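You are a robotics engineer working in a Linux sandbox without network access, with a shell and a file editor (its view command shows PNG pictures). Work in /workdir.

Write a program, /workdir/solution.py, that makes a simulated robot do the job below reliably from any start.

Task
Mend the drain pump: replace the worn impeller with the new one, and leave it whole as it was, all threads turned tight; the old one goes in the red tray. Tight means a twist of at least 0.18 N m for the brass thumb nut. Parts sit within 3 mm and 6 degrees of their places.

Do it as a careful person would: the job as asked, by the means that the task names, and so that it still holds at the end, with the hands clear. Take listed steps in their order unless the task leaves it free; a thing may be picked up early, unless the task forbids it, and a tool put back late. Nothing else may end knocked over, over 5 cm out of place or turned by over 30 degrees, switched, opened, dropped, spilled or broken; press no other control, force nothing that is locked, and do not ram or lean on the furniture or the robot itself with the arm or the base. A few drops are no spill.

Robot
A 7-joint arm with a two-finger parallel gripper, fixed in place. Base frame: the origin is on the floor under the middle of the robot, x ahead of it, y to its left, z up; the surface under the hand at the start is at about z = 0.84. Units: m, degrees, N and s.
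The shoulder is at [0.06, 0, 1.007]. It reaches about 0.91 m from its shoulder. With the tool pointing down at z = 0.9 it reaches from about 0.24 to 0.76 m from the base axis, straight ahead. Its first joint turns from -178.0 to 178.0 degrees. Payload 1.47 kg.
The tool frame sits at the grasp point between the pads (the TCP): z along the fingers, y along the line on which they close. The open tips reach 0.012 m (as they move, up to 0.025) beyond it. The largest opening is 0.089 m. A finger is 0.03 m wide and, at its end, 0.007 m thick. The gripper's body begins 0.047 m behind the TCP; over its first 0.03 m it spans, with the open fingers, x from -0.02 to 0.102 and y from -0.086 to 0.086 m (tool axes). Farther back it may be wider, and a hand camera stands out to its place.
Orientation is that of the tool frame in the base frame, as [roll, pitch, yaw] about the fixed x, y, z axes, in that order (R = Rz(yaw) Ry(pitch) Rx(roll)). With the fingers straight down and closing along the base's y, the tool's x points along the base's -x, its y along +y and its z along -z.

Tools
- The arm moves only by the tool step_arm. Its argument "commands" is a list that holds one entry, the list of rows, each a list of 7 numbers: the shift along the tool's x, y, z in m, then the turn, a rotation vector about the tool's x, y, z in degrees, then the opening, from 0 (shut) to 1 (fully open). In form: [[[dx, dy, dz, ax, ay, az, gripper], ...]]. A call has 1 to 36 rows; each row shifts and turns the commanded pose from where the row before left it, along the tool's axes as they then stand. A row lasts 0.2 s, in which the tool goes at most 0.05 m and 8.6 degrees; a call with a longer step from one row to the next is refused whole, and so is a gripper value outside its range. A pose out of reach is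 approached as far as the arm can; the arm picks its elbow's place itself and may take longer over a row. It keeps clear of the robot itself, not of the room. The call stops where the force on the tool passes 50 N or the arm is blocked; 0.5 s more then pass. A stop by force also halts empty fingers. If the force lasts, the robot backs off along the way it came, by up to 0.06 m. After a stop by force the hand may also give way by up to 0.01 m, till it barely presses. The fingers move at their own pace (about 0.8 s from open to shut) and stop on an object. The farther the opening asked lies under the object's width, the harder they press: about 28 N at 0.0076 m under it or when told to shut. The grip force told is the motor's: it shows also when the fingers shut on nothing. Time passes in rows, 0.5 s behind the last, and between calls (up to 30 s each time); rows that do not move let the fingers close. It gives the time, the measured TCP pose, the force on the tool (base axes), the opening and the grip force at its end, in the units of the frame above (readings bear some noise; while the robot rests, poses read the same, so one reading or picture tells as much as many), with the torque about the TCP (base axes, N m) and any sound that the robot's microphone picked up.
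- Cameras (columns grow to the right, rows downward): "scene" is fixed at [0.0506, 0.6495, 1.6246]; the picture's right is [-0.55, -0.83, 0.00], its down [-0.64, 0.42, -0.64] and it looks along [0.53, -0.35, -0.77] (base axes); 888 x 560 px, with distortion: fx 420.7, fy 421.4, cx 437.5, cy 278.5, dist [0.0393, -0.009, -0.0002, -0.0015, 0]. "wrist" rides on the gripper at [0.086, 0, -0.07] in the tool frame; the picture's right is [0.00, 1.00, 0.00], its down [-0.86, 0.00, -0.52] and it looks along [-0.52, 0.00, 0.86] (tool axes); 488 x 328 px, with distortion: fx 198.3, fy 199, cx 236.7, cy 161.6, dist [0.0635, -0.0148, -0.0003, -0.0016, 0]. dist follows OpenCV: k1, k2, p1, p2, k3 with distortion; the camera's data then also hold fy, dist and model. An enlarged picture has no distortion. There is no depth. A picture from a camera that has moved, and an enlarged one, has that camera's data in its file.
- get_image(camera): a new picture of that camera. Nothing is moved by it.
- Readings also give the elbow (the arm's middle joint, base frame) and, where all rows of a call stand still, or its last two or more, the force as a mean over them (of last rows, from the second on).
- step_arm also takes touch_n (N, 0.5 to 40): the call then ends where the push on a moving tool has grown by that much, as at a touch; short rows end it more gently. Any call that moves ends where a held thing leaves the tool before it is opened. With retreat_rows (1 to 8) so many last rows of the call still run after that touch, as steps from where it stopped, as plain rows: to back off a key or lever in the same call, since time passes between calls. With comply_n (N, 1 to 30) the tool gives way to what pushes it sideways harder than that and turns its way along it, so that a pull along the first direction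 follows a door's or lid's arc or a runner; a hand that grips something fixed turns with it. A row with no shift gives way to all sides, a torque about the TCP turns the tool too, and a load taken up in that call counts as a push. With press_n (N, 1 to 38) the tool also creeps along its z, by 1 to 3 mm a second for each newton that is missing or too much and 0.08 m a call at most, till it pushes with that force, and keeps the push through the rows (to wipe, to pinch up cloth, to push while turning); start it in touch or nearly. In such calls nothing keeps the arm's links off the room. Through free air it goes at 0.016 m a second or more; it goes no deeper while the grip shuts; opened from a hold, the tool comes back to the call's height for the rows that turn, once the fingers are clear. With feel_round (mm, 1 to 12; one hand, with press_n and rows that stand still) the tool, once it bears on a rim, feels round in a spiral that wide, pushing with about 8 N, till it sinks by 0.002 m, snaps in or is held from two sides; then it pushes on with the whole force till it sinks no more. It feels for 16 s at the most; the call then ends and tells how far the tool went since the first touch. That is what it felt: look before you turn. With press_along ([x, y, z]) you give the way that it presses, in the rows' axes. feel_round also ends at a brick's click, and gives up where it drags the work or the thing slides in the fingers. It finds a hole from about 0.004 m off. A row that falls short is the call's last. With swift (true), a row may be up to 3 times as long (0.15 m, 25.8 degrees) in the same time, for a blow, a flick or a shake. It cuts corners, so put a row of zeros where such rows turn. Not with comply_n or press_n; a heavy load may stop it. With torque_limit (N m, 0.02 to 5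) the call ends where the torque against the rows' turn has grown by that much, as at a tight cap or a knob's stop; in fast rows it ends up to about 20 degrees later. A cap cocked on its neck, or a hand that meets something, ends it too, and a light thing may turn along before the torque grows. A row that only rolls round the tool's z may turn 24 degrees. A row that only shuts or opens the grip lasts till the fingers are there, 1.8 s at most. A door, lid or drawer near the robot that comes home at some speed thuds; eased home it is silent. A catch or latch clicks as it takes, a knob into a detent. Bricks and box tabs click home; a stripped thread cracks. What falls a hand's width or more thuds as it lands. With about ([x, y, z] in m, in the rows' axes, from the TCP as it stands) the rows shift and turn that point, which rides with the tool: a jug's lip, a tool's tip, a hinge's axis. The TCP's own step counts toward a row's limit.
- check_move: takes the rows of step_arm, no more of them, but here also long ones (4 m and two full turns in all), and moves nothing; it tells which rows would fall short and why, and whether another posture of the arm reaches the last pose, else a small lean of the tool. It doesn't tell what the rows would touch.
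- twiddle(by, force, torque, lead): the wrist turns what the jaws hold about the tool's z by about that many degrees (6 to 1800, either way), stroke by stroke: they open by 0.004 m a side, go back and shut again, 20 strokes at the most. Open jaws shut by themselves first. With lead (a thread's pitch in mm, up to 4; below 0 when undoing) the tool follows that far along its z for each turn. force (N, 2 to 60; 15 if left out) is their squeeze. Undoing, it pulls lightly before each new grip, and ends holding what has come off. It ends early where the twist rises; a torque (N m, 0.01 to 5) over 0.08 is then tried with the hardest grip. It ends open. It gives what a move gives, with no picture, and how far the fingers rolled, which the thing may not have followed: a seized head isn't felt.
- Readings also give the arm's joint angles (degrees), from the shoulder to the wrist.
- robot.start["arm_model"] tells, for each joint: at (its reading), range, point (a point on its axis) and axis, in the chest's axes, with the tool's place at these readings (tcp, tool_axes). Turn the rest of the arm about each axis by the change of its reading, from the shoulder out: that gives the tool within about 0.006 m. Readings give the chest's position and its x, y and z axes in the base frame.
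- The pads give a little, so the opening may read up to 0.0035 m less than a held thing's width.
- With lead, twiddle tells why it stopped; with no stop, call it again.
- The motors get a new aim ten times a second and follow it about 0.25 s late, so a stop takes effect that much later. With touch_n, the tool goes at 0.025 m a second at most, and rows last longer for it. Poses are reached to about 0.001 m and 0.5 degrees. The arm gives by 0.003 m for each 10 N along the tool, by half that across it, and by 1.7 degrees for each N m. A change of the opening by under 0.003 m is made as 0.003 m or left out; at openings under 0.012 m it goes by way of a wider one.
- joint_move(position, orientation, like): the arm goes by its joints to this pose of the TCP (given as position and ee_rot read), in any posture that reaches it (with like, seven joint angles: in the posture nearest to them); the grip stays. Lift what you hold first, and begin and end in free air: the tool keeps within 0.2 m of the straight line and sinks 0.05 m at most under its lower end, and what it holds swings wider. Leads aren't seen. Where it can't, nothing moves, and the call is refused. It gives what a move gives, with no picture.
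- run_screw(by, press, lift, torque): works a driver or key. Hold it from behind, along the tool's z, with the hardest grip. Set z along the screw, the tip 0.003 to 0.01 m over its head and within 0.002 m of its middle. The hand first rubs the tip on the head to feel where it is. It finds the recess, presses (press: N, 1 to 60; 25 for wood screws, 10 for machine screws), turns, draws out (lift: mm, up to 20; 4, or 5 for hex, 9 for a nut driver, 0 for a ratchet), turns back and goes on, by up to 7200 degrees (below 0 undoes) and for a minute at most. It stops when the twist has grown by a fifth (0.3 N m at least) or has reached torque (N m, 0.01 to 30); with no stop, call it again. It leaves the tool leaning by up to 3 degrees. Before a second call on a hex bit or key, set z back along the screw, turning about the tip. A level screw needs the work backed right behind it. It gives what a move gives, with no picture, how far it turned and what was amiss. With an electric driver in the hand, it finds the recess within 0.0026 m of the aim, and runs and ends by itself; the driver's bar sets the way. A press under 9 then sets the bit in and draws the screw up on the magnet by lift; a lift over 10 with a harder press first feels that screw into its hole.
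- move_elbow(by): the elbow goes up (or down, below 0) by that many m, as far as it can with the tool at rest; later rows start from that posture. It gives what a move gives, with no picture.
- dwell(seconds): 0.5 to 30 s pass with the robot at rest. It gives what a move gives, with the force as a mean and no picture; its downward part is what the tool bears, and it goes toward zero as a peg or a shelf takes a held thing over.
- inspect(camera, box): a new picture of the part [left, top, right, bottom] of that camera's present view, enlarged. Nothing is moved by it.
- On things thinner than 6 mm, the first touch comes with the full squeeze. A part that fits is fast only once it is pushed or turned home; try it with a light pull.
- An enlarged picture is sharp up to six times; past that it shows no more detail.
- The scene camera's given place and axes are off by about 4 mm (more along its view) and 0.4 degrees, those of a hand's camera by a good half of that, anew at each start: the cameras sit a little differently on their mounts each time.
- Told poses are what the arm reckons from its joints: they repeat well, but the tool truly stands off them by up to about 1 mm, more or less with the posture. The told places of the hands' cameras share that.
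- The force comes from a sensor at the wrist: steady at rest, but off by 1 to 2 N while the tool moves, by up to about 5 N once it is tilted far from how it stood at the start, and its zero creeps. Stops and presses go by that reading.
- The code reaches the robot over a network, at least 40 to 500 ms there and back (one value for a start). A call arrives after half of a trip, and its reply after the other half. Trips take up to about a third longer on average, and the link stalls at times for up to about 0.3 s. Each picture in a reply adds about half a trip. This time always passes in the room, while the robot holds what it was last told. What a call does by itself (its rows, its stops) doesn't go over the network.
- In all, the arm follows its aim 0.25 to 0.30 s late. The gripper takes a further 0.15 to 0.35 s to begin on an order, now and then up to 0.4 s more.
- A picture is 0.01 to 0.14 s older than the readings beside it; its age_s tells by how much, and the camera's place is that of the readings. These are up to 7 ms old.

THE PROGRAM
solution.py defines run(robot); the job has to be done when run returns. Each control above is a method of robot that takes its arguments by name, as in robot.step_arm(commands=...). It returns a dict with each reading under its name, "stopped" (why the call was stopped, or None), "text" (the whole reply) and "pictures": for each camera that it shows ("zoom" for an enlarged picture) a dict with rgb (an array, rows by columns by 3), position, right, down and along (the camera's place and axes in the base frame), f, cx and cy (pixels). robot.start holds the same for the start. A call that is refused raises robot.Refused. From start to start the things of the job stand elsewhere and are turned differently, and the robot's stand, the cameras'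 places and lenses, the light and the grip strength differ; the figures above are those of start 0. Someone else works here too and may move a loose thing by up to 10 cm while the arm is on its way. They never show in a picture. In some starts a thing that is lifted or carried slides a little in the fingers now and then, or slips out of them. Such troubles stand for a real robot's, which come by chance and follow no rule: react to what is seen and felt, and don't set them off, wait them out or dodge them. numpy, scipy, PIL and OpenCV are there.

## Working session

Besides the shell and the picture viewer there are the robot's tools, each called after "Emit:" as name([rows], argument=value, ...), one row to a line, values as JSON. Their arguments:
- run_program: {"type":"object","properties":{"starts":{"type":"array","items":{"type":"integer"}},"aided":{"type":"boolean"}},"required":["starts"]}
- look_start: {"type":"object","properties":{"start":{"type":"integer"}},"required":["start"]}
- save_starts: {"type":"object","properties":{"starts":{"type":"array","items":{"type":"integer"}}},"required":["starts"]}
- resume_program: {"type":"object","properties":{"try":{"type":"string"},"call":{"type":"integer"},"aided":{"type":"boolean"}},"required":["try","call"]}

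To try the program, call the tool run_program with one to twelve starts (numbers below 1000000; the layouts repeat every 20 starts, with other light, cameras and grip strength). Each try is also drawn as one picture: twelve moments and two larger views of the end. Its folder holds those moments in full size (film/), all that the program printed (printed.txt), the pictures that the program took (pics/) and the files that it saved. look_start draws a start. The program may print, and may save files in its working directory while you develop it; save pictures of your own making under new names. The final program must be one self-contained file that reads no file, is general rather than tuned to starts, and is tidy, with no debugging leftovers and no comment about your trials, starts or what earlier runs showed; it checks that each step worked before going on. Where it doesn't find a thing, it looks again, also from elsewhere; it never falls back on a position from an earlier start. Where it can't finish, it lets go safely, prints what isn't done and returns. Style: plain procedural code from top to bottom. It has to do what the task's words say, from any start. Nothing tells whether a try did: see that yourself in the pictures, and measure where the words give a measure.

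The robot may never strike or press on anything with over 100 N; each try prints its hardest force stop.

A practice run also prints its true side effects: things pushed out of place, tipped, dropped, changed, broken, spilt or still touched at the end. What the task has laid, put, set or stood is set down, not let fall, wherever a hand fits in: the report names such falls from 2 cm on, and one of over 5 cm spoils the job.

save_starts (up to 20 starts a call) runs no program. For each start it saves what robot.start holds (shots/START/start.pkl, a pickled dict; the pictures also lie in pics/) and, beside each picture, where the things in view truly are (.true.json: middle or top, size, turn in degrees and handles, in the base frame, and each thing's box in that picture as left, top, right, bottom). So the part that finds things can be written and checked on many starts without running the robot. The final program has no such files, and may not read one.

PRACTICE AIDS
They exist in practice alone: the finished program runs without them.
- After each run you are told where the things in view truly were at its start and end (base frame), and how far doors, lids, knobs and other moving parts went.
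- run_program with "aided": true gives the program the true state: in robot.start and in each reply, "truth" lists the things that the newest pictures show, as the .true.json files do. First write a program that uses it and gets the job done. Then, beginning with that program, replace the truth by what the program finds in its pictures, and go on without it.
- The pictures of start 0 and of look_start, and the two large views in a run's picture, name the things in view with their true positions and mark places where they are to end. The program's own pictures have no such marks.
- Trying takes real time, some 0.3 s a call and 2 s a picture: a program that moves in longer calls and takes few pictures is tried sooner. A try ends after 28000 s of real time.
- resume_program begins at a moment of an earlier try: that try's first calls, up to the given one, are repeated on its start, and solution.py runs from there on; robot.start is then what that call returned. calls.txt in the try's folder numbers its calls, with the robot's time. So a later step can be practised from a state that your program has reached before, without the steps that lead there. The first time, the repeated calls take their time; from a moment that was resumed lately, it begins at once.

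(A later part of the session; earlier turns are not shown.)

```bash
cd /workdir/dev; sed -n 1,350p p4_job.py
```

```text
# ---------------------------------------------------------------- a part that has fallen or been moved

RELEASES = [tilted(pointing_down([0, 0, 0], 0), x, y) for x in range(-40, 41, 5) for y in range(-45, 61, 5)]
UPS = np.array(RELEASES)[:, 2, :3].T


def middle_of(part, T):
    return T @ pose([0, 0, part.shape.points[:, 2].max() / 2])


def is_twin(part, T):
    """Whether what was seen at T is the other nut."""
    others = [job.pump @ p.seat if p.mounted else p.pose for p in job.parts if p.shape is part.shape and p is not part]
    return any(apart(middle_of(part, T), other) < 0.015 for other in others)


def pump_solids():
    return [carry_solid(job.pump, solid) for solid in pump_shape().solids]


def scrutinise(part, guess, level):
    """Looks from three sides how a part lies near a guess; gives its pose, or None."""
    shape, middle, solids, views = part.shape, middle_of(part, guess), pump_solids(), []
    outward = np.degrees(np.arctan2(*(middle - job.pump)[1::-1, 3]))
    for side in outward + np.array([-95, 0, 95]):
        stand = pose(middle[:3, 3], side) @ pose([0.09, 0, 0])
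        travel(stand, pick_heading(stand, side + 180, 15, side + 180), HIGH)
        views.append(look(middle[None, :3, 3], shape.radius + 0.02))
        views[-1].screens += solids
    fits = []
    for view in views:
        for T in glimpses(view, shape, [*middle[:2, 3], level], 0.02)[:7]:
            ray = T[:3, 3] - view.camera[:3, 3]
            for depth in (-0.05, 0, 0.05):
                rough = fit(views, shape, pose(depth * ray) @ T, LOOSE, 0.006)[0]
                fits.append(fit(views, shape, rough, LOOSE))
    for T in ranked(views, shape, fits):
        points = carry(T, shape.points)
        sunk = np.any([outside(solid, points) < -0.0035 for solid in solids], 0)
        if points[:, 2].min() > job.pump[2, 3] - 0.0045 and sunk.mean() < 0.04:
            flipped = part is job.plate and T[2, 2] < 0
            return tilted(T @ pose([0, 0, 0.006]), 0, 180) if flipped else T
    return None


def edge_on(view, part, T):
    """Whether a view shows a long part at T as a mere line, which any straight edge would match."""
    eye = carry(np.linalg.inv(middle_of(part, T)), view.camera[:3, 3])
    return part.shape.radius > 0.03 and abs(eye[2]) < 0.03


def hunt(part):
    """Finds a part however it lies, on the bench or on the pump."""
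    seat = job.pump @ part.seat
    places = [(raised(T, 0.005), 0.14) for T in stations(part.pose)] + [(seat, 0.06), (raised(seat, part.entry), 0.06)]
    places.sort(key=lambda place: apart(place[0], part.pose) + place[1] / 8)
    for turn, (place, reach) in product((0, 90), places):
        view, tried = overlook(place, turn), []
        view.screens += pump_solids()
        for guess in glimpses(view, part.shape, place[:3, 3], reach):
            if is_twin(part, guess) or edge_on(view, part, guess) or any(apart(guess, T) < 0.03 for T in tried):
                continue
            T = scrutinise(part, guess, place[2, 3])
            if T is not None and not is_twin(part, T):
                return T
            tried.append(guess)
            if len(tried) == 2:
                break
    raise Missing(f'the {part.name} is nowhere to be seen')


def release_costs(part, grasp, opening, shifts=np.zeros((1, 3))):
    """For each of RELEASES, how far the part is from upright, how the hand leans and how far it hangs below the part.

    There is one row for each shift of the part in the fingers."""
    hand = hand_points(opening)
    lowest = (hand @ UPS - 0.01 * (hand[:, 2:] < -0.04)).min(0)
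    hanging = (carry(grasp, part.shape.points[::3]) @ UPS).min(0) + shifts @ UPS - lowest
    tilt, lean = np.degrees(np.arccos(np.clip([grasp[:3, 2] @ UPS, -UPS[2]], -1, 1)))
    return tilt + 0.3 * lean + 3000 * np.maximum(hanging, 0)


def grasps(part, T):
    """Tool poses that get a part lying at T between the fingers, with its width there; the best come first."""
    if part.shape.period == 0:
        T = T @ pose(yaw=np.degrees(np.arctan2(-T[2, 0], T[2, 1])))
    spots = np.array([(x, 0, depth) for x in np.arange(-4, 5) * 0.003 for depth in (0.003, 0.006, 0.01)])
    options = []
    for (grip, width), pitch, spin, skew in product(part.grips, range(0, 360, 10), (0, 180), (0, -15, 15)):
        way = tilted(T @ tilted(grip, 0, pitch) @ pose(yaw=spin), skew, 0)
        if way[2, 2] > -0.47:
            continue
        way = backed(way, tip_reach(width) - width / 2 * abs(np.sin(np.radians(skew))))
        lowest = carry(way, hand_points(width + PLAY))[:, 2].min() + spots @ way[2, :3]
        costs = release_costs(part, np.linalg.inv(way) @ T, width + PLAY, -spots).min(1)
        costs += 0.3 * lean_of(way) + abs(skew) + 0.03 * abs(wrist_for(way)) + 200 * np.linalg.norm(grip[:2, 3])
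        costs += 400 * abs(spots[:, 0]) - 1000 * spots[:, 2]
        clear = np.flatnonzero(lowest > job.pump[2, 3] + 0.0018)
        options += [(costs[k], way @ pose(spots[k]), width, 0.003 + 0.0003 * abs(skew)) for k in clear]
    solids = [carry_solid(T, solid) for solid in part.shape.solids]
    for _, tool, width, slack in sorted(options, key=lambda option: option[0]):
        opened, closing = [min(outside(solid, carry(tool, hand_points(width + more))).min() for solid in solids)
                           for more in (PLAY, slack)]
        if opened > 0.002 and closing > 0.0008:
            yield tool, width


def releases(part, grasp, opening, spot):
    """Tool poses that set a held part down on a spot, as upright as can be and lengthwise to the pump."""
    for k in np.argsort(release_costs(part, grasp, opening)[0]):
        options = []
        for heading in range(0, 360, 15):
            tool = pose(yaw=heading) @ RELEASES[k]
            T = tool @ grasp
            foot = [*middle_of(part, T)[:2, 3], carry(T, part.shape.points)[:, 2].min()]
            askew = abs(T[:3, 1 if part.shape.radius > 0.03 else 2] @ job.pump[:3, 0])
            options.append((askew + abs(wrist_for(tool)) / 1000, pose(spot[:3, 3] - foot) @ tool))
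        yield from (tool for _, tool in sorted(options, key=lambda option: option[0]))


def lean_in(tool, part, opening, short):
    """Brings the tilted hand down to a way short of a pose, if it has room there and the arm reaches it."""
    before = backed(tool, short)
    stretch = np.linalg.norm(backed(tool, 0.247)[:3, 3] - arm.shoulder)
    if not 0.27 < stretch < 0.69 or abs(wrist_for(pose(tool[:3, 3], yaw_of(tool)))) > 150:
        return False
    if min(room_for(T, part, opening) for T in (tool, before)) < 0.0018:
        return False
    travel(before, yaw_of(tool), HIGH)
    path = [arm.aim, pose(arm.aim[:3, 3] - tool[:3, 3]) @ tool, raised(before, 0.02), tool]
    rows = rows_of([between(A, B) for A, B in zip(path, path[1:])])
    if 'short' in arm.robot.check_move(commands=[rows])['text']:
        job.failed.append(tool)
        return False
    if not arm.held:
        set_opening(opening)
    move(path[1])
    move(path[2], touch_n=6)
    return True


def let_go():
    """Lowers the held part till something bears it, opens the fingers and draws them back."""
    part = arm.held
    sink(arm.tool[2, 3] - carry(arm.tool @ arm.grasp, part.shape.points)[:, 2].min() + job.pump[2, 3] - 0.008, 3)
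    part.pose, part.astray = arm.tool @ arm.grasp, True
    set_opening(arm.width + PLAY)
    glide(backed(arm.aim, 0.04), touch_n=6)


def stand_up(part, T):
    """Picks a part up as it lies and sets it down on a free spot, as nearly upright as the hand can turn it."""
    spot = free_spot(part)
    for tool, width in grasps(part, T):
        if lean_in(tool, part, width + PLAY, 0.025):
            break
    else:
        raise Trouble(f'the hand cannot get at the {part.name}')
    job.failed.append(tool)
    move(backed(tool, 0.025), touch_n=4)
    glide(tool, 0.002, touch_n=3)
    if np.linalg.norm(arm.tool[:3, 3] - tool[:3, 3]) > 0.003:
        raise Trouble(f'the fingers do not get round the {part.name}')
    shut_on(part, width, width + PLAY)
    arm.grasp = np.linalg.inv(arm.tool) @ T
    move(backed(tool, 0.025), touch_n=12)
    move(raised(arm.aim, 0.05), touch_n=12)
    job.failed.pop()
    rise(HIGH)
    for goal in releases(part, arm.grasp, width + PLAY, spot):
        if lean_in(goal, part, width + PLAY, 0.0):
            break
    let_go()


def recover(part):
    """Sees to it that a part stands on its seat, or upright on the bench with room for the hand."""
    for _ in range(6):
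        if arm.held:
            let_go()
        rise(HIGH)
        set_opening(WIDE)
        T = part.pose = hunt(part)
        upright = T[2, 2] > 0.995
        part.mounted = upright and apart(T, job.pump @ part.seat) < 0.004
        if upright and not part.mounted and T[2, 3] < job.pump[2, 3] + 0.0025:
            part.pose = pose([*T[:2, 3], job.pump[2, 3]], yaw_of(T))
            part.astray = room_for(hand_over(part, part.pose), part, part.opening) < 0.004
        if part.mounted or not part.astray:
            part.astray = False
            return
        stand_up(part, T)
    raise Trouble(f'the {part.name} does not get upright')


# ---------------------------------------------------------------- taking, carrying and fitting a part

def locate(part):
    """Finds a part from above, upright on the pump or on the bench."""
    if part.mounted:
        visit_pump()
        part.pose = job.pump @ part.seat
        T = measure(part.shape, part.pose, 0.006, 180)
    else:
        T = examine(part.shape, part.pose)
    if T is None or is_twin(part, T):
        part.mounted, part.astray = False, True
        raise Trouble(f'the {part.name} is not where it was')
    part.pose = T
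    return T


def hand_over(part, T):
    """The tool pose at which the hand takes an upright part."""
    wanted = facing(90) if part.shape.period == 0 else yaw_of(T) + part.heading
    heading = pick_heading(T, wanted, part.period, facing(part.heading + 10), None if part.mounted else part)
    return pointing_down(T[:3, 3] + [0, 0, part.grip], heading)


def approach(part):
    """Brings the open fingers round a part, looking on the way; gives the part's pose."""
    T = locate(part)
    heading = yaw_of(hand_over(part, T))
    offset = heading - yaw_of(T)

    def hand_at(height):
        return pointing_down(T[:3, 3] + [0, 0, part.grip + height], yaw_of(T) + offset if part.shape.period else heading)

    if not part.mounted:
        part.astray = True
        job.failed.append(hand_at(0))
    set_opening(part.opening)
    travel(T, heading)
    views = []
    for height in (0.06, 0.03, 0.0):
        if height < 0.05 or not part.mounted:
            move(hand_at(height), touch_n=5)
            views.append(look(carry(T, part.shape.points), 0.008))
            before, T = T, recognise(views[-1], part.shape, T, 0.008, 10)
            if T is None or (height == 0 and apart(T, before) > 0.004):
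                raise Trouble(f'the {part.name} is not where it was')
    from_all, share, _ = fit(views, part.shape, T, UPRIGHT)
    if share > 0.6 and abs(from_all[2, 3] - T[2, 3]) > 0.0018:
        T = from_all
    settle(hand_at(0))
    return T


def shut_on(part, width, opening):
    set_opening(0)
    if not width - 0.004 < arm.width < opening - 0.003:
        set_opening(opening)
        raise Trouble(f'the fingers did not close on the {part.name}')
    arm.held, arm.held_width = part, arm.width


def clasp(part):
    """Grips a part and notes how it lies between the fingers."""
    T = approach(part)
    shut_on(part, part.width, part.opening)
    if not part.mounted:
        part.astray = False
        job.failed.pop()
    closer, share, _ = fit([look(carry(T, part.shape.points), 0.006, past_held=False)], part.shape, T, LEVEL)
    T = closer if share > 0.6 else T
    arm.grasp = arm.first_grasp = np.linalg.inv(arm.tool) @ T
    if part.mounted:
        part.seat = pose(part.seat[:3, 3], yaw_of(T) - yaw_of(job.pump))


def check_grasp():
    """Looks how the held part lies in the fingers now; tells whether it is still gripped well."""
    shape, before = arm.held.shape, arm.tool @ arm.grasp
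    view = look(carry(before, shape.points), 0.01, past_held=False)
    T, share = max([fit([view], shape, start, FREE, 0.003)[:2] for start in (before, search(view, shape, before, 0.012, 12)[0])],
                   key=lambda f: f[1])
    if share < 0.6:
        return False
    arm.grasp = np.linalg.inv(arm.tool) @ T
    slide = between(arm.first_grasp, arm.grasp)
    if np.linalg.norm(slide[:3]) > 0.003 or np.linalg.norm(slide[3:5]) > 0.09:
        return False
    if shape.radius < 0.03:
        arm.grasp = np.linalg.inv(arm.tool) @ fit([view], shape, arm.tool @ arm.first_grasp, LEVEL)[0]
        return apart(arm.grasp, arm.first_grasp) < 0.001
    return True


def tool_for(goal, liked=90):
    """The tool pose that holds the part at a goal, or at one that looks the same."""
    offset = yaw_of(arm.grasp)
    period = arm.held.shape.period
    heading = pick_heading(goal, yaw_of(goal) + offset, period, facing(liked)) if period else facing(liked)
    tool = pose(goal[:3, 3], heading - offset) @ np.linalg.inv(arm.grasp)
    if arm.held.shape.radius > 0.03 and lean_of(tool) < 6:
        return tool
    tool = pointing_down([0, 0, 0], heading)
    return pose(goal[:3, 3] - carry(tool, arm.grasp[:3, 3])) @ tool


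def foot_height():
    return (arm.tool @ arm.grasp)[2, 3]


def set_down(goal, liked=90):
    """Lowers the held part onto a surface till it touches, lets go and looks that it stands there."""
    part = arm.held
    travel(goal, yaw_of(tool_for(goal, liked)))
    move(tool_for(raised(goal, 0.03), liked), touch_n=4)
    check_grasp()
    move(tool_for(raised(goal, 0.008), liked), 0.004, touch_n=3)
    if not lift(-0.018, 0.0015, touch_n=2.5):
        raise Trouble(f'nothing takes the weight of the {part.name}')
    T = arm.tool @ arm.grasp
    part.pose = pose([*T[:2, 3], goal[2, 3]], yaw_of(T))
    set_opening(part.opening)
    lift(0.035, touch_n=6)
    T = measure(part.shape, part.pose)
    if T is None:
        part.astray = True
        raise Trouble(f'the {part.name} does not stand where it was put')
    part.pose = T


def take(part):
    """Takes a part off the pump or off the bench, unless it is in the hand."""
    if part.astray:
        recover(part)
    if arm.held is part:
        return
    if part.mounted and part.shape is NUT:
        unscrew(part)
    else:
        clasp(part)
    if part.mounted and part.top:
        lift(0.02, 0.002, touch_n=40)
    if lift(part.entry + 0.008 if part.mounted else 0.03, 0.004, touch_n=10):
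        set_opening(part.opening)
        raise Trouble(f'the {part.name} does not come away')
    part.mounted, part.pose = False, arm.tool @ arm.grasp


def park(part):
    if part.astray:
        recover(part)
    if part.mounted or arm.held:
        spot = free_spot(part)
        take(part)
        set_down(spot)
```

```bash
cd /workdir/dev; sed -n 351,700p p4_job.py; cat build.py debug.py ed.py show.sh tz.py rp.py
```

```text
def offer(part):
    """Holds a part just over its studs or shaft and looks at both; gives the pose from which to lower it.

    Each new try at a fit starts a little elsewhere."""
    for _ in range(4):
        take(part)
        visit_pump()
        move(tool_for(job.pump @ raised(part.seat, part.entry + 0.008), part.heading), touch_n=4)
        keep_pump(measure(pump_shape(), job.pump))
        if check_grasp():
            break
        set_down(free_spot(part))
    else:
        raise Trouble(f'the {part.name} keeps sliding in the fingers')
    aside = pose(yaw=137.5 * part.tries)[:2, 0] * 0.0005 * np.sqrt(max(0, part.tries - 1))
    part.tries += 1
    return job.pump @ pose([*aside, part.entry + 0.0025]) @ part.seat


def over_seat(part):
    """How far the held part's foot is above its seat."""
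    return foot_height() - (job.pump @ part.seat)[2, 3]


def check_seated(part):
    """Lets go of a part on the pump and looks that it lies on its seat."""
    part.mounted = True
    set_opening(part.opening)
    lift(0.035, touch_n=6)
    seat = job.pump @ part.seat
    T = measure(part.shape, seat)
    if T is None or np.linalg.norm(T[:3, 3] - seat[:3, 3]) > 0.003:
        raise Trouble(f'the {part.name} does not lie on its seat')


def slide_on(part):
    """Slides the chamber, the plate or the cover down over both studs."""
    settle(tool_for(offer(part)))
    sink(arm.tool[2, 3] - over_seat(part) - 0.004, 4)
    if over_seat(part) > 0.002:
        lift(part.entry + 0.008 - over_seat(part), 0.004, touch_n=10)
        raise Trouble(f'the {part.name} does not slide down the studs')
    check_seated(part)


def push_on(part):
    """Pushes the impeller or the cap onto the shaft, then presses it home with the finger tips."""
    settle(tool_for(offer(part), part.heading))
    sink(arm.tool[2, 3] - over_seat(part) + part.entry - 0.005, 4)
    if over_seat(part) > part.entry - 0.002 and part.entry > 0.01:
        lift(0.008)
        raise Trouble(f'the {part.name} missed the shaft')
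    lift(-0.004 - over_seat(part), 0.0015, touch_n=16)
    part.mounted = True
    set_opening(part.opening)
    top = (job.pump @ part.seat)[2, 3] + part.top
    lift(top + 0.05 - arm.tool[2, 3], touch_n=6)
    set_opening(part.straddle)
    settle(pointing_down([*job.pump[:2, 3], top + 0.05], yaw_of(arm.tool)), 0.0007)
    lift(-0.03, 0.002, touch_n=3)
    press(40)
    proud = arm.tool[2, 3] - tip_reach(part.straddle) - top
    lift(top + 0.05 - arm.aim[2, 3])
    if proud > 0.0015:
        raise Trouble(f'the {part.name} does not go home')
    check_seated(part)


# ---------------------------------------------------------------- the nuts

def regrip(nut, wrist):
    """Opens the fingers round a nut on its stud, turns the wrist to an angle and grips again."""
    set_opening(nut.opening)
    roll(wrist - arm.wrist)
    T = job.pump @ raised(nut.seat, nut.undone)
    settle(pointing_down(T[:3, 3] + [0, 0, nut.grip], yaw_of(arm.aim)), 0.0008)
    arm.idle_force, arm.idle_twist = arm.force, arm.twist
    shut_on(nut, nut.width, nut.opening)
    arm.grasp = arm.first_grasp = np.linalg.inv(arm.tool) @ T


def turn_nut(nut, angle, stride=23.5, **options):
    """Turns the gripped nut along its thread; tells whether the twist stopped it."""
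    wrist = arm.wrist
    stopped = roll(angle, stride, PITCH, **options)
    nut.undone = max(0.0, nut.undone - PITCH * (arm.wrist - wrist) / 360)
    return stopped


def on_thread():
    """Pulls lightly at the gripped nut; tells whether the thread holds it."""
    for _ in range(3):
        step([np.array([0, 0, -0.0018, 0, 0, 0]), np.zeros(6), np.zeros(6)])
        if arm.force[2] < arm.idle_force[2] - 2.5:
            return True
    return False


def reach_nut(nut):
    """Brings the open fingers round a nut on its stud and notes how far it stands off its seat."""
    nut.undone = max(0.0, approach(nut)[2, 3] - (job.pump @ nut.seat)[2, 3])


def unscrew(nut):
    reach_nut(nut)
    for _ in range(12):
        regrip(nut, WRIST)
        turn_nut(nut, -2 * WRIST)
        if not on_thread():
            return
    raise Trouble(f'the {nut.name} does not come off')


def start_nut(nut):
    """Sets a nut on its stud and turns it till the thread has caught."""
    goal = raised(offer(nut), 0.003)
    roll(-WRIST - arm.wrist)
    settle(tool_for(goal, yaw_of(arm.aim) - yaw_of(job.pump)))
    arm.idle_force = arm.force
    if not lift(-0.013, 0.001, touch_n=2.5):
        raise Trouble(f'the {nut.name} missed its stud')
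    nut.undone = over_seat(nut)
    lift(-0.0007)
    turn_nut(nut, WRIST - arm.wrist, torque_limit=0.1)
    if not on_thread():
        raise Trouble(f'the {nut.name} did not catch the thread')
    nut.mounted = True


def screw_on(nut):
    if nut.mounted:
        reach_nut(nut)
    if not nut.mounted or nut.undone > 0.003:
        start_nut(nut)
    for _ in range(12):
        regrip(nut, -WRIST)
        if turn_nut(nut, 2 * WRIST, torque_limit=0.1):
            return check_seated(nut)
    raise Trouble(f'the {nut.name} turns without end')


def tighten(nut):
    """Turns a nut on in small steps, reading the twist at rest after each."""
    if not nut.mounted:
        screw_on(nut)
    reach_nut(nut)
    regrip(nut, 0.0)
    most = 0.0
    while most < TIGHT and arm.wrist < 140:
        turn_nut(nut, 3.0)
        most = max(most, arm.twist - arm.idle_twist)
    if most < 0.8 * TIGHT:
        raise Trouble(f'the {nut.name} does not get tight')
    check_seated(nut)


# ---------------------------------------------------------------- the job

def across(heights, width, every=180):
    """Grips through a part's axis at some heights (mm), one for each so many degrees round it."""
    return [(pose([0, 0, z / 1000], yaw + 90), width / 1000) for z in heights for yaw in range(0, 180, every)]


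def ends(z, y, width):
    """Grips across a part's two ends (mm)."""
    return [(pose(np.array([0, side * y, z]) / 1000, 90), width / 1000) for side in (-1, 1)]


def pinches(x, y, height):
    """Grips on a part's two faces, at either side and at either end (mm)."""
    places = [(x, 0), (-x, 0), (0, y), (0, -y)]
    return [(tilted(pose(np.array([*xy, height / 2]) / 1000), 90, 0), height / 1000) for xy in places]


def part_of(name, shape, seat, entry, parking, grip, opening, width, grips, heading=90, period=180, **more):
    """seat: its foot in the pump's frame; entry: height over the seat at which it meets its studs or shaft;
    parking: where it waits, in the pump's frame; grip: height of the TCP over its foot; opening and width: of
    the fingers round it and on it; grips: other places to hold it by; heading and period: how the hand may
    stand to it; top and straddle, for a push fit: its height, and the opening with which the tips press on it."""
    part = SimpleNamespace(name=name, shape=shape, seat=pose(seat), entry=entry, parking=parking, grip=grip,
                           opening=opening, width=width, grips=grips, heading=heading, period=period,
                           top=None, straddle=None, mounted=True, astray=False, pose=None, tries=0, undone=0.0)
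    vars(part).update(more)
    return part


def begin(robot):
    """Reads the start and lists the parts."""
    arm.robot, arm.held, arm.opening, arm.error = robot, None, WIDE, np.zeros(6)
    note(robot.start)
    arm.aim = arm.tool
    arm.shoulder = np.add(robot.start['chest position'], robot.start['arm_model']['point'][0])
    arm.lens = view_of(robot.start['pictures']['wrist'])
    arm.mount = np.linalg.inv(arm.tool) @ arm.lens.told
    job.pump, job.failed = pose([0.5, 0, 0.84]), []
    job.nuts = [part_of(f'{side} nut', NUT, (0, y, 0.123), 0.009, (-0.14, 1.5 * y), 0.033, 0.037, 0.0263,
                        across((12.5, 17.5), 26.3, 30) + across((3, 7), 16, 30), period=15)
                for side, y in (('left', 0.048), ('right', -0.048))]
    job.cover = part_of('cover', COVER, (0, 0, 0.117), 0.012, (-0.225, -0.14), 0.035, 0.036, 0.022,
                        across((15, 21), 22, 30) + across((1, 5), 54) + ends(5, 47, 24) + pinches(23, 52, 6))
    job.plate = part_of('wear plate', PLATE, (0, 0, 0.111), 0.018, (-0.225, 0), 0.0222, 0.07, 0.058,
                        across((5,), 58) + ends(5, 47, 27) + pinches(25, 54, 6))
    job.chamber = part_of('chamber', CHAMBER, (0, 0, 0.084), 0.045, (-0.225, 0.145), 0.03, 0.07, 0.056,
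                          across((6, 13, 21), 56) + ends(13, 48, 16) + pinches(24, 50, 27))
    job.cap = part_of('cap', CAP, (0, 0, 0.098), 0.006, (-0.14, 0), 0.0267, 0.03, 0.016,
                      across((3, 6, 9), 16, 30), period=15, top=0.012, straddle=0.0)
    vanes = across((6, 12), 36, 90) + across((1.5,), 36, 15)
    job.worn = part_of('worn impeller', WORN, (0, 0, 0.081), 0.022, (-0.14, -0.14), 0.0288, 0.05, 0.036,
                       vanes, top=0.016)
    job.new = part_of('new impeller', NEW, (0, 0, 0.081), 0.022, (-0.14, 0.14), 0.03, 0.046, 0.0275,
                      vanes, 135, 90, top=0.016, straddle=0.013, mounted=False)
    job.parts = [*job.nuts, job.cover, job.plate, job.chamber, job.cap, job.worn, job.new]


def spot_pump():
    """Finds the pump in the scene camera's picture, or else with the hand's camera from high up."""
    shape, bench = pump_shape(), job.pump[2, 3]
    view = view_of(arm.robot.get_image(camera='scene')['pictures']['scene'])
    yield from sightings(view, shape, pose([0.5, 0, bench]), 0.42)
    for side in (0, 35, -35, 70, -70):
        station = pose(yaw=side) @ pose([0.55, 0, bench])
        travel(station, side + 180, 0.38)
        yield from sightings(look(station[None, :3, 3], 0.3), shape, station, 0.22)


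def survey():
    """Finds the pump, feels its height, and learns from three sides how the hand's camera sits."""
    shape = pump_shape()
    for T in spot_pump():
        T = pose(T[:3, 3], bearing(T) + wrap(yaw_of(T) - bearing(T), 180))
        above = within_reach(pointing_down(T[:3, 3] + [0, 0, 0.3], yaw_of(T) + 180))
        try:
            note(arm.robot.joint_move(position=[float(v) for v in above[:3, 3]],
                                      orientation=[float(v) for v in Rotation.from_matrix(above[:3, :3]).as_euler('xyz', degrees=True)],
                                      like=[float(bearing(T)), 10, 0, 90, 0, 90, float(wrist_for(above))]))
            arm.aim = arm.tool
        except arm.robot.Refused:
            move(above)
        found = measure(shape, T, 0.04)
        if found is not None:
            break
    else:
        raise Trouble('the pump is nowhere to be seen')
    job.pump = found
    set_opening(0)
    boss = job.pump[2, 3] + 0.143 + tip_reach(0)
    move(pointing_down([*job.pump[:2, 3], boss + 0.025], facing(180)), touch_n=4)
    if not lift(-0.045, 0.0015, touch_n=2.5):
        raise Trouble('the pump is not where it was')
    job.pump = raised(job.pump, arm.tool[2, 3] - boss)
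    rise()
    set_opening(WIDE)
    views = []
    for heading, height in ((180, 0.26), (270, TRAVEL), (180, TRAVEL), (90, TRAVEL)):
        travel(job.pump, facing(heading), height)
        views.append(look(carry(job.pump, shape.points), 0.008))
    T, error = job.pump, arm.error
    for reach in (0.006, 0.002):
        T, share, error = fit(views, shape, T, LEVEL, reach, error)
    if share < 0.6:
        raise Trouble('the pictures of the pump do not agree')
    job.pump, arm.error = T, error
    job.new.pose = job.pump @ pose([0, 0.2, 0.004])
    job.tray = find('red tray', TRAY, job.pump @ pose([-0.03, -0.2, 0]))


def discard(part):
    """Sets the worn impeller down in the red tray."""
    take(part)
    job.tray = find('red tray', TRAY, job.tray)
    set_down(raised(job.tray, 0.004), 180)
    if apart(part.pose, job.tray) > 0.03:
        raise Trouble(f'the {part.name} is not in the tray')


def fit_impeller(part):
    part.seat = job.worn.seat
    push_on(part)


def withdraw():
    """Takes the hand clear and looks that the pump is whole."""
    set_opening(WIDE)
    visit_pump()
    travel(job.pump, facing(180), 0.32)


def attempt(action, *things):
    """Does a step, and after trouble does it again; tells whether it got done."""
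    for _ in range(10):
        try:
            action(*things)
            return True
        except (Trouble, arm.robot.Refused) as trouble:
            print(f'Trouble: {trouble}.')
        except Missing as loss:
            print(f'Trouble: {loss}.')
            break
    return False


def give_up():
    """Puts down what is held and takes the hand clear."""
    if arm.held and not arm.held.mounted:
        attempt(park, arm.held)
    set_opening(WIDE)
    attempt(rise)


def run(robot):
    begin(robot)
    steps = [('find the pump', survey)]
    steps += [(f'take off the {part.name}', park, part) for part in (*job.nuts, job.cover, job.plate, job.chamber, job.cap)]
    steps += [('put the worn impeller in the red tray', discard, job.worn),
              ('fit the new impeller', fit_impeller, job.new),
              ('push on the cap', push_on, job.cap)]
    steps += [(f'put back the {part.name}', slide_on, part) for part in (job.chamber, job.plate, job.cover)]
    steps += [(f'screw on the {nut.name}', screw_on, nut) for nut in job.nuts]
    steps += [(f'tighten the {nut.name}', tighten, nut) for nut in job.nuts]
    steps += [('check the pump', withdraw)]
    for done, (_, action, *things) in enumerate(steps):
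        if not attempt(action, *things):
            give_up()
            print('Not done: ' + '; '.join(words for words, *_ in steps[done:]) + '.')
            return
    print('The pump is mended.')
"""build.py [final | RUN STEP [LAST]] ; env LAST=k stops before step k"""
import sys, pickle, os
src = ''.join(open(f'/workdir/dev/{f}.py').read() for f in ('p0_head', 'p1_shapes', 'p2_vision', 'p3_arm', 'p4_job'))
a = sys.argv[1:]
if a != ['final']:
    last = int(os.environ.get('LAST', 99)); more = (float(os.environ.get('RATE', 0)), float(os.environ.get('EDGE', 0.7))); res = (0, '', last, *more)
    if a:
        s = pickle.load(open(f'/workdir/runs/{a[0]}/state{int(a[1]):02d}.pkl', 'rb')); s['arm']['lens'].rgb = None
        res = (int(a[1]), pickle.dumps(s).hex(), last, *more); print('resume at call', s['calls'])
    src += f'\n\nRESUME = {res!r}\n' + open('/workdir/dev/debug.py').read()
open('/workdir/solution.py', 'w').write(src)
if os.environ.get('EXP'): open('/workdir/solution.py', 'a').write('\n\n' + open(f"/workdir/dev/exp_{os.environ['EXP']}.py").read())


# ================================================================ development logging
import pickle as _pk, os as _os, time as _time
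_L = open('log.txt', 'w', buffering=1)
_D = SimpleNamespace(calls=0, t=0.0, truth={}, step=0, text='')
def _log(*a): print('%4d %6.1f' % (_D.calls, _D.t), *a, file=_L)
def _pp(T): return 'None' if T is None else '(%.1f %.1f %.1f | %.1f l%.1f)' % (*(T[:3, 3] * 1000), yaw_of(T), lean_of(T))
_names = {id(NUT): 'nut', id(COVER): 'cover', id(PLATE): 'plate', id(CHAMBER): 'chamber', id(CAP): 'cap', id(NEW): 'new', id(WORN): 'worn', id(TRAY): 'scrap'}
def _nm(shape): return _names.get(id(shape), 'motor')
def _truth(shape, T):
    key = _nm(shape); c = [t for t in _D.truth if key in t['name'] and 'centre' in t]
    if not c or T is None: return ''
    t = min(c, key=lambda t: np.linalg.norm(np.array(t['centre'][:2]) - T[:2, 3]))
    return 'TRUE %s %s y%s t%s' % (t['centre'][:2], t.get('foot_top_z'), t['yaw'] + 90, t.get('tilt'))
_S = SimpleNamespace(left=None, x0=None, rate=RESUME[3], rng=None, was=None, count={}, most=1)
def _inject(r, name, kw):
    free = getattr(arm, 'held', None) is not None and (not arm.held.mounted)
    if not free: _S.was = None
    elif _S.was is not arm.held:
        _S.was = arm.held; _S.left = _S.x0 = None
        key = (arm.held.name, _D.step)
        if _S.count.get(key, 0) < _S.most and _S.rng.random() < _S.rate:
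            _S.count[key] = _S.count.get(key, 0) + 1
            if _S.rng.random() < RESUME[4]: _S.x0 = _S.rng.uniform(-0.11, -0.005)
            else: _S.left = _S.rng.uniform(0.0, 0.3)
    if name == 'step_arm' and free and (_S.left is not None or _S.x0 is not None):
        rows = kw['commands'][0]; at = np.linalg.inv(job.pump) @ arm.aim
        for k, row in enumerate(rows):
            was = at[0, 3]; at = nudged(at, np.r_[row[:3], np.radians(row[3:6])])
            if _S.left is not None: _S.left -= np.linalg.norm(row[:3])
            if (_S.left is not None and _S.left <= 0) or (_S.x0 is not None and (was - _S.x0) * (at[0, 3] - _S.x0) < 0):
                _S.left = _S.x0 = None
                more = [[*x[:6], min(1.0, (arm.width + 0.012) / WIDE)] for x in rows[k:k + 2]]
                r.step_arm(**{**kw, 'commands': [rows[:k] + more]})
                out = dict(r.step_arm(commands=[[[0, 0, 0.0, 0, 0, 0, 0]]])); out['stopped'] = 'injected'
                _log('INJECTED', arm.held.name, _pp(np.linalg.inv(job.pump) @ pose(out['position'])))
                return out
    return getattr(r, name)(**kw)
class _Robot:
    def __init__(s, r): s.r = r; s.start = r.start; s.Refused = r.Refused
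    def __getattr__(s, name):
        def call(**kw):
            _D.calls += 1
            try: r = _inject(s.r, name, kw)
            except s.r.Refused as e:
                _log('REFUSED', name, str(e)[:300]); raise
            _D.t = r.get('time', _D.t)
            if r.get('pictures'): _D.truth = r.get('truth', [])
            extra = [l[:75] for l in r['text'].split('\n') if not l.startswith(('time', 'position', 'ee_rot', 'wrist_force', 'torque:', 'grip_width', 'gripper_force', 'joint', 'elbow', 'chest', 'stops so', 'mean force'))]
            if name == 'check_move': _log('   check', r['text'][:200].replace('\n', ' '))
            elif name not in ('inspect', 'get_image'):
                opts = {k: v for k, v in kw.items() if k != 'commands'} if name != 'joint_move' else ''
                _log('   .', name[:4], len(kw.get('commands', [[]])[0]), opts or '', 'p', [round(v * 1000, 1) for v in r['position']], 'q7', r['joint angles'][6], 'F', r['wrist_force'], 'Tz', r['torque'][2], 'w', r['grip_width'], 'STOP' if r['stopped'] else '', extra or '')
            return r
        return call
_look = look
def look(points, margin, past_held=True):
    v = _look(points, margin, past_held); v.n = _D.calls
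    _pk.dump(dict(told=v.told, camera=v.camera, screens=v.screens, f=v.f, centre=v.centre, tool=arm.tool, width=arm.width, truth=_D.truth), open('v%04d.pkl' % v.n, 'wb'))
    return v
_fit = fit
def fit(views, shape, T, freedom, reach=0.002, error=None):
    out = _fit(views, shape, T, freedom, reach, error)
    if freedom is not LOOSE: _log('  fit', _nm(shape), 'L' if freedom is LEVEL else 'U' if freedom is UPRIGHT else 'F', _pp(out[0]), 'q%.2f p%.2f' % (out[1], painted(views[0], shape, out[0])), _truth(shape, out[0]), '' if error is None else np.round(out[2] * 1000, 1))
    return out
_check_grasp = check_grasp
def check_grasp():
    ok = _check_grasp(); s = between(arm.first_grasp, arm.grasp)
    _log(' grasp', arm.held.name, ok, _pp(arm.grasp), 'slide', np.round(s[:3] * 1000, 1), np.round(np.degrees(s[3:]), 1))
    return ok
def _loc(T):
    if T is None: return 'None'
    L = np.linalg.inv(job.pump) @ T
    return '[%.0f %.0f %.0f | y%.0f tilt %.0f]' % (*(L[:3, 3] * 1000), yaw_of(L), np.degrees(np.arccos(np.clip(L[2, 2], -1, 1))))
def _tloc(part):
    c = [t for t in _D.truth if _nm(part.shape) in t['name'] and 'centre' in t]
    return ['%s t%s' % (np.round(carry(np.linalg.inv(job.pump), t['centre']) * 1000), t['tilt']) for t in c]
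_scrutinise = scrutinise
def scrutinise(part, guess, level):
    t0 = _time.process_time(); c0 = _D.calls
    T = _scrutinise(part, guess, level)
    _log('SCRUT', part.name, 'guess', _loc(guess), 'got', _loc(T), 'mid', '' if T is None else _loc(middle_of(part, T)), 'TRUE', _tloc(part), 'from', c0, 'cpu %.0f' % (_time.process_time() - t0))
    return T
_overlook = overlook
def overlook(station, turn=0):
    v = _overlook(station, turn); _log('OVERLOOK', _loc(station), v.n); return v
_lean_in = lean_in
def lean_in(tool, part, opening, short):
    ok = _lean_in(tool, part, opening, short)
    if ok: _log('LEAN_IN', part.name, _loc(tool), 'open', opening, 'part at', _loc(tool @ arm.grasp) if arm.held else _loc(part.pose))
    return ok
_Trouble_init = Trouble.__init__
def _ti(s, *a): _log('TROUBLE', *a); Exception.__init__(s, *a)
Trouble.__init__ = _ti
_attempt = attempt
def attempt(action, *things):
    k = _D.step; _D.step += 1
    if k < RESUME[0]: return True
    if RESUME[0] and k == RESUME[0]: _restore()
    if k >= RESUME[2]: return True
    _log('STEP', k, action.__name__, [p.name for p in things], 'cpu %.0f' % _time.process_time())
    _pk.dump(_state(), open('state%02d.pkl' % k, 'wb'))
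    return _attempt(action, *things)
def _state():
    return dict(calls=_D.calls, arm={k: v for k, v in vars(arm).items() if k not in ('robot', 'held')}, held=arm.held and job.parts.index(arm.held),
                job={k: v for k, v in vars(job).items() if isinstance(v, np.ndarray) or k == 'failed'}, parts=[{k: v for k, v in vars(p).items() if k in ('seat', 'mounted', 'pose', 'tries', 'astray', 'undone')} for p in job.parts])
def _restore():
    s = _pk.loads(bytes.fromhex(RESUME[1])); _D.calls = s['calls']
    vars(arm).update(s['arm']); vars(job).update(s['job'])
    arm.lens.rgb = np.zeros((328, 488, 3), np.float32)
    for p, d in zip(job.parts, s['parts']): vars(p).update(d)
_begin = begin
def begin(robot):
    if RESUME[0]:
        robot.start['arm_model'] = dict(point=[[0.06, 0, 0]])
        robot.start['pictures'] = {'wrist': dict(rgb=np.zeros((328, 488, 3)), right=[1, 0, 0], down=[0, 1, 0], along=[0, 0, 1], position=[0, 0, 0], f=1, cx=0, cy=0)}
    _S.rng = np.random.default_rng(int(abs(robot.start['position'][1]) * 1e4) + int(robot.start['pictures']['wrist']['rgb'].sum()) % 1000)
    _begin(_Robot(robot))
def sub(f, a, b):
    f='/workdir/dev/'+f
    s=open(f).read(); assert s.count(a)==1, (f,a,s.count(a)); open(f,'w').write(s.replace(a,b))
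def func(f, name, text):
    """replace a whole top-level function"""
    import re
    f='/workdir/dev/'+f
    s=open(f).read(); m=re.search(r'^def %s\(.*?(?=^\S|\Z)' % name, s, re.S|re.M); 
    i=m.start(); j=re.compile(r'\n\n\n(?=\S)|\Z').search(s,i).start()
    s=s[:i]+text.strip('\n')+s[j:] if text else s[:i]+s[j+3:]
    open(f,'w').write(s if s.endswith('\n') else s+'\n')
#!/bin/bash
# show.sh RUN : the main events of a run
grep -E "STEP|TROUBLE|INJECTED|SCRUT|LEAN_IN|OVERLOOK|REFUSED" /workdir/runs/$1/log.txt | cut -c1-${2:-190}
import re,sys,glob
for run in sorted(glob.glob(f'/workdir/runs/{sys.argv[1]}_*')):
    step=0; out={}
    for l in open(run+'/log.txt'):
        w=l.split()
        if len(w)>3 and w[2]=='STEP': step=int(w[3])
        m=re.search(r'Tz (-?[\d.]+)',l)
        if m and step in (15,16): out.setdefault(step,[]).append(float(m.group(1)))
    print(run.split('/')[-1], {k:(min(v),max(v)) for k,v in out.items()})
"""replay harness: solution sources + recorded views"""
import pickle, glob, time, sys
from tools import tile, save
for f in ('p0_head','p1_shapes','p2_vision','p3_arm','p4_job'): exec(open(f'/workdir/dev/{f}.py').read())
np.set_printoptions(precision=2, suppress=True, linewidth=170)
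def getv(run,n):
    vs=sorted(glob.glob(f'/workdir/runs/{run}/v*.pkl')); k=vs.index(f'/workdir/runs/{run}/v{n:04d}.pkl')
    d=pickle.load(open(vs[k],'rb'))
    f=sorted(glob.glob(f'/workdir/runs/{run}/pics/*_zoom.png'), key=lambda x:int(x.split('/')[-1].split('_')[0]))[k]
    raw=cv2.imread(f)[...,::-1]
    return SimpleNamespace(rgb=cv2.GaussianBlur(raw.astype(np.float32),(0,0),0.8),raw=raw,dist=np.zeros(5),**d)
def load(run, step):
    st=pickle.load(open('/workdir/start0/start.pkl','rb')) if False else pickle.load(open('/workdir/shots/0/start.pkl','rb'))
    begin(SimpleNamespace(start=st))
    s=pickle.load(open(f'/workdir/runs/{run}/state{step:02d}.pkl','rb'))
    vars(arm).update(s['arm']); vars(job).update(s['job'])
    for p,d in zip(job.parts,s['parts']): vars(p).update(d)
def loc(T):
    if T is None: return 'None'
    L=np.linalg.inv(job.pump)@T
    return '[%.0f %.0f %.0f | y%.0f tilt %.0f]' % (*(L[:3,3]*1000), yaw_of(L), np.degrees(np.arccos(np.clip(L[2,2],-1,1))))
def draw(v, shape, T, k=1.0, im=None):
    if im is None: im = cv2.resize(v.raw, None, fx=k, fy=k, interpolation=cv2.INTER_CUBIC).copy()
    if T is None: return im
    P = carry(T, contour(shape, T, v.camera[:3, 3])[0])
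    for p in project(v, P[visible(v, P)]): cv2.circle(im, tuple(int(round(x*16)) for x in (p+0.5)*k-0.5), 14, (255,0,255), -1, cv2.LINE_AA, 4)
    return im
```

```bash
cd /workdir/dev; cat t14.py; cat tools.py; ls /workdir/runs | tail -20; ./show.sh 021_start115 150 | head -60
```

```text
exec(open('rp.py').read())
import re
SH=dict(motor=MOTOR,nut=NUT,cover=COVER,plate=PLATE,chamber=CHAMBER,cap=CAP,new=NEW,worn=WORN,scrap=TRAY)
out={}
for run in sorted(glob.glob('/workdir/runs/021_*')+glob.glob('/workdir/runs/015_*')):
    run=run.split('/')[-1]; rows={}
    vs={int(f[-8:-4]):k for k,f in enumerate(sorted(glob.glob(f'/workdir/runs/{run}/v*.pkl')))}
    pics=sorted(glob.glob(f'/workdir/runs/{run}/pics/*_zoom.png'), key=lambda x:int(x.split('/')[-1].split('_')[0]))
    done=set()
    for l in open(f'/workdir/runs/{run}/log.txt'):
        m=re.match(r'\s*(\d+)\s+[\d.]+\s+fit (\w+) L \(([-\d.]+) ([-\d.]+) ([-\d.]+) \| ([-\d.]+) .*q([\d.]+)',l)
        if not m or int(m[1]) not in vs or float(m[7])<0.7 or int(m[1]) in done or vs[int(m[1])]>=len(pics): continue
        n=int(m[1]); done.add(n); T=pose(np.array(m.groups()[2:5],float)/1000,float(m[6])); sh=SH[m[2]]
        d=pickle.load(open(f'/workdir/runs/{run}/v{n:04d}.pkl','rb')); raw=cv2.imread(pics[vs[n]])[...,::-1]
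        v=SimpleNamespace(rgb=cv2.GaussianBlur(raw.astype(np.float32),(0,0),0.8),dist=np.zeros(5),**d)
        sk=carry(T,sh.skin); sk=sk[visible(v,sk,[carry_solid(T,s) for s in sh.solids] if sh is MOTOR else [])]
        if len(sk)<5: continue
        c=np.log(sample(v,project(v,sk)[None])[0]+4)
        rows.setdefault(m[2],[]).append([n,*np.median(np.c_[c[:,0]-c[:,1],c[:,2]-c[:,1],np.exp(c[:,1])],0)])
    out[run]={k:np.array(v) for k,v in rows.items()}
pickle.dump(out,open('colours.pkl','wb'))
for run,r in out.items():
    if 'motor' not in r: continue
    print(run[4:].ljust(9),' '.join('%s %5.2f %5.2f'%(k[:3],*np.median(r[k],0)[1:3]) if k in r else ' '*15 for k in ('motor','chamber','plate','new','cover','nut','cap','worn')), '%.0f'%np.median(r['motor'][:,3]))
import numpy as np, cv2, json, pickle
def project(pic, P):
    P = np.asarray(P, float)
    d = P - pic['position']
    x, y, z = d @ pic['right'], d @ pic['down'], d @ pic['along']
    x = x / z; y = y / z
    if pic.get('dist') is not None:
        k1, k2, p1, p2, k3 = pic['dist']
        r2 = x*x + y*y
        k = 1 + k1*r2 + k2*r2**2 + k3*r2**3
        x, y = x*k + 2*p1*x*y + p2*(r2+2*x*x), y*k + p1*(r2+2*y*y) + 2*p2*x*y
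    return np.stack([pic['f']*x + pic['cx'], pic.get('fy', pic['f'])*y + pic['cy']], -1)
def ortho(pic, c, yaw, z, half, res):
    a = np.radians(yaw); ex = np.array([np.cos(a), np.sin(a), 0]); ey = np.array([-np.sin(a), np.cos(a), 0])
    u = np.arange(-half[0], half[0], res); v = np.arange(half[1], -half[1], -res)
    U, V = np.meshgrid(u, v)
    P = np.array([c[0], c[1], z]) + U[..., None]*ex + V[..., None]*ey
    uv = project(pic, P).astype(np.float32)
    return cv2.remap(pic['rgb'], uv[..., 0], uv[..., 1], cv2.INTER_LINEAR)
def truth(s):
    t = {}
    for c in ('scene', 'wrist'):
        for x in json.load(open(f'/workdir/shots/{s}/pics/000_{c}.true.json'))['things']:
            t[x['name']] = x
    return t
def start(s): return pickle.load(open(f'/workdir/shots/{s}/start.pkl', 'rb'))
def tile(ims, n):
    h = max(i.shape[0] for i in ims); w = max(i.shape[1] for i in ims)
    ims = [np.pad(i, ((0, h-i.shape[0]), (0, w-i.shape[1]), (0, 0))) for i in ims]
    while len(ims) % n: ims.append(np.zeros_like(ims[0]))
    return np.vstack([np.hstack(ims[i:i+n]) for i in range(0, len(ims), n)])
def save(name, rgb): cv2.imwrite('/workdir/pics/' + name + '.png', np.ascontiguousarray(rgb[..., ::-1]))
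def load(run, name):
    r = pickle.load(open(f'/workdir/runs/{run}/{name}.pkl', 'rb'))
    return list(r['pictures'].values())[0]
def grid(im, half, res, every=0.01):
    im = im.copy(); h, w = im.shape[:2]
    for k in np.arange(-20, 21):
        u = int(round((half[0] + k*every) / res)); v = int(round((half[1] - k*every) / res))
        col = (255, 0, 255) if k == 0 else (0, 255, 255)
        if 0 <= u < w: im[::4, u] = col
        if 0 <= v < h: im[v, ::4] = col
    return im
019_start0
019_start7
019_start8
019_start9
020_start0
020_start10
020_start7
020_start8
021_start112
021_start113
021_start114
021_start115
021_start116
021_start117
021_start118
021_start119
021_start121
021_start124
021_start125
021_start126
   0    0.0 STEP 0 survey [] cpu 0
  18   34.0 STEP 1 park ['left nut'] cpu 3
  95  168.9 STEP 2 park ['right nut'] cpu 5
 167  298.0 STEP 3 park ['cover'] cpu 6
 198  336.3 STEP 4 park ['wear plate'] cpu 7
 225  376.1 STEP 5 park ['chamber'] cpu 8
 231  382.6 TROUBLE the chamber is not where it was
 235  390.3 OVERLOOK [0 -0 84 | y0 tilt 0] 235
 241  412.8 SCRUT chamber guess [-0 -0 110 | y-14 tilt 178] got [0 -0 111 | y0 tilt 180] mid [-0 -0 98 | y0 tilt 180] TRUE [] from 235 cpu 38
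 248  463.9 LEAN_IN chamber [-0 10 111 | y-90 tilt 120] open 0.068 part at [0 -0 111 | y0 tilt 180]
 252  471.9 TROUBLE the hand met something on its way
 259  483.0 TROUBLE a place is out of reach
 260  483.9 TROUBLE a place is out of reach
 261  484.9 TROUBLE a place is out of reach
 262  485.8 TROUBLE a place is out of reach
 263  486.7 TROUBLE a place is out of reach
 264  487.6 TROUBLE a place is out of reach
 265  488.5 TROUBLE a place is out of reach
 266  489.4 TROUBLE a place is out of reach
 266  489.4 STEP 6 rise [] cpu 61
```

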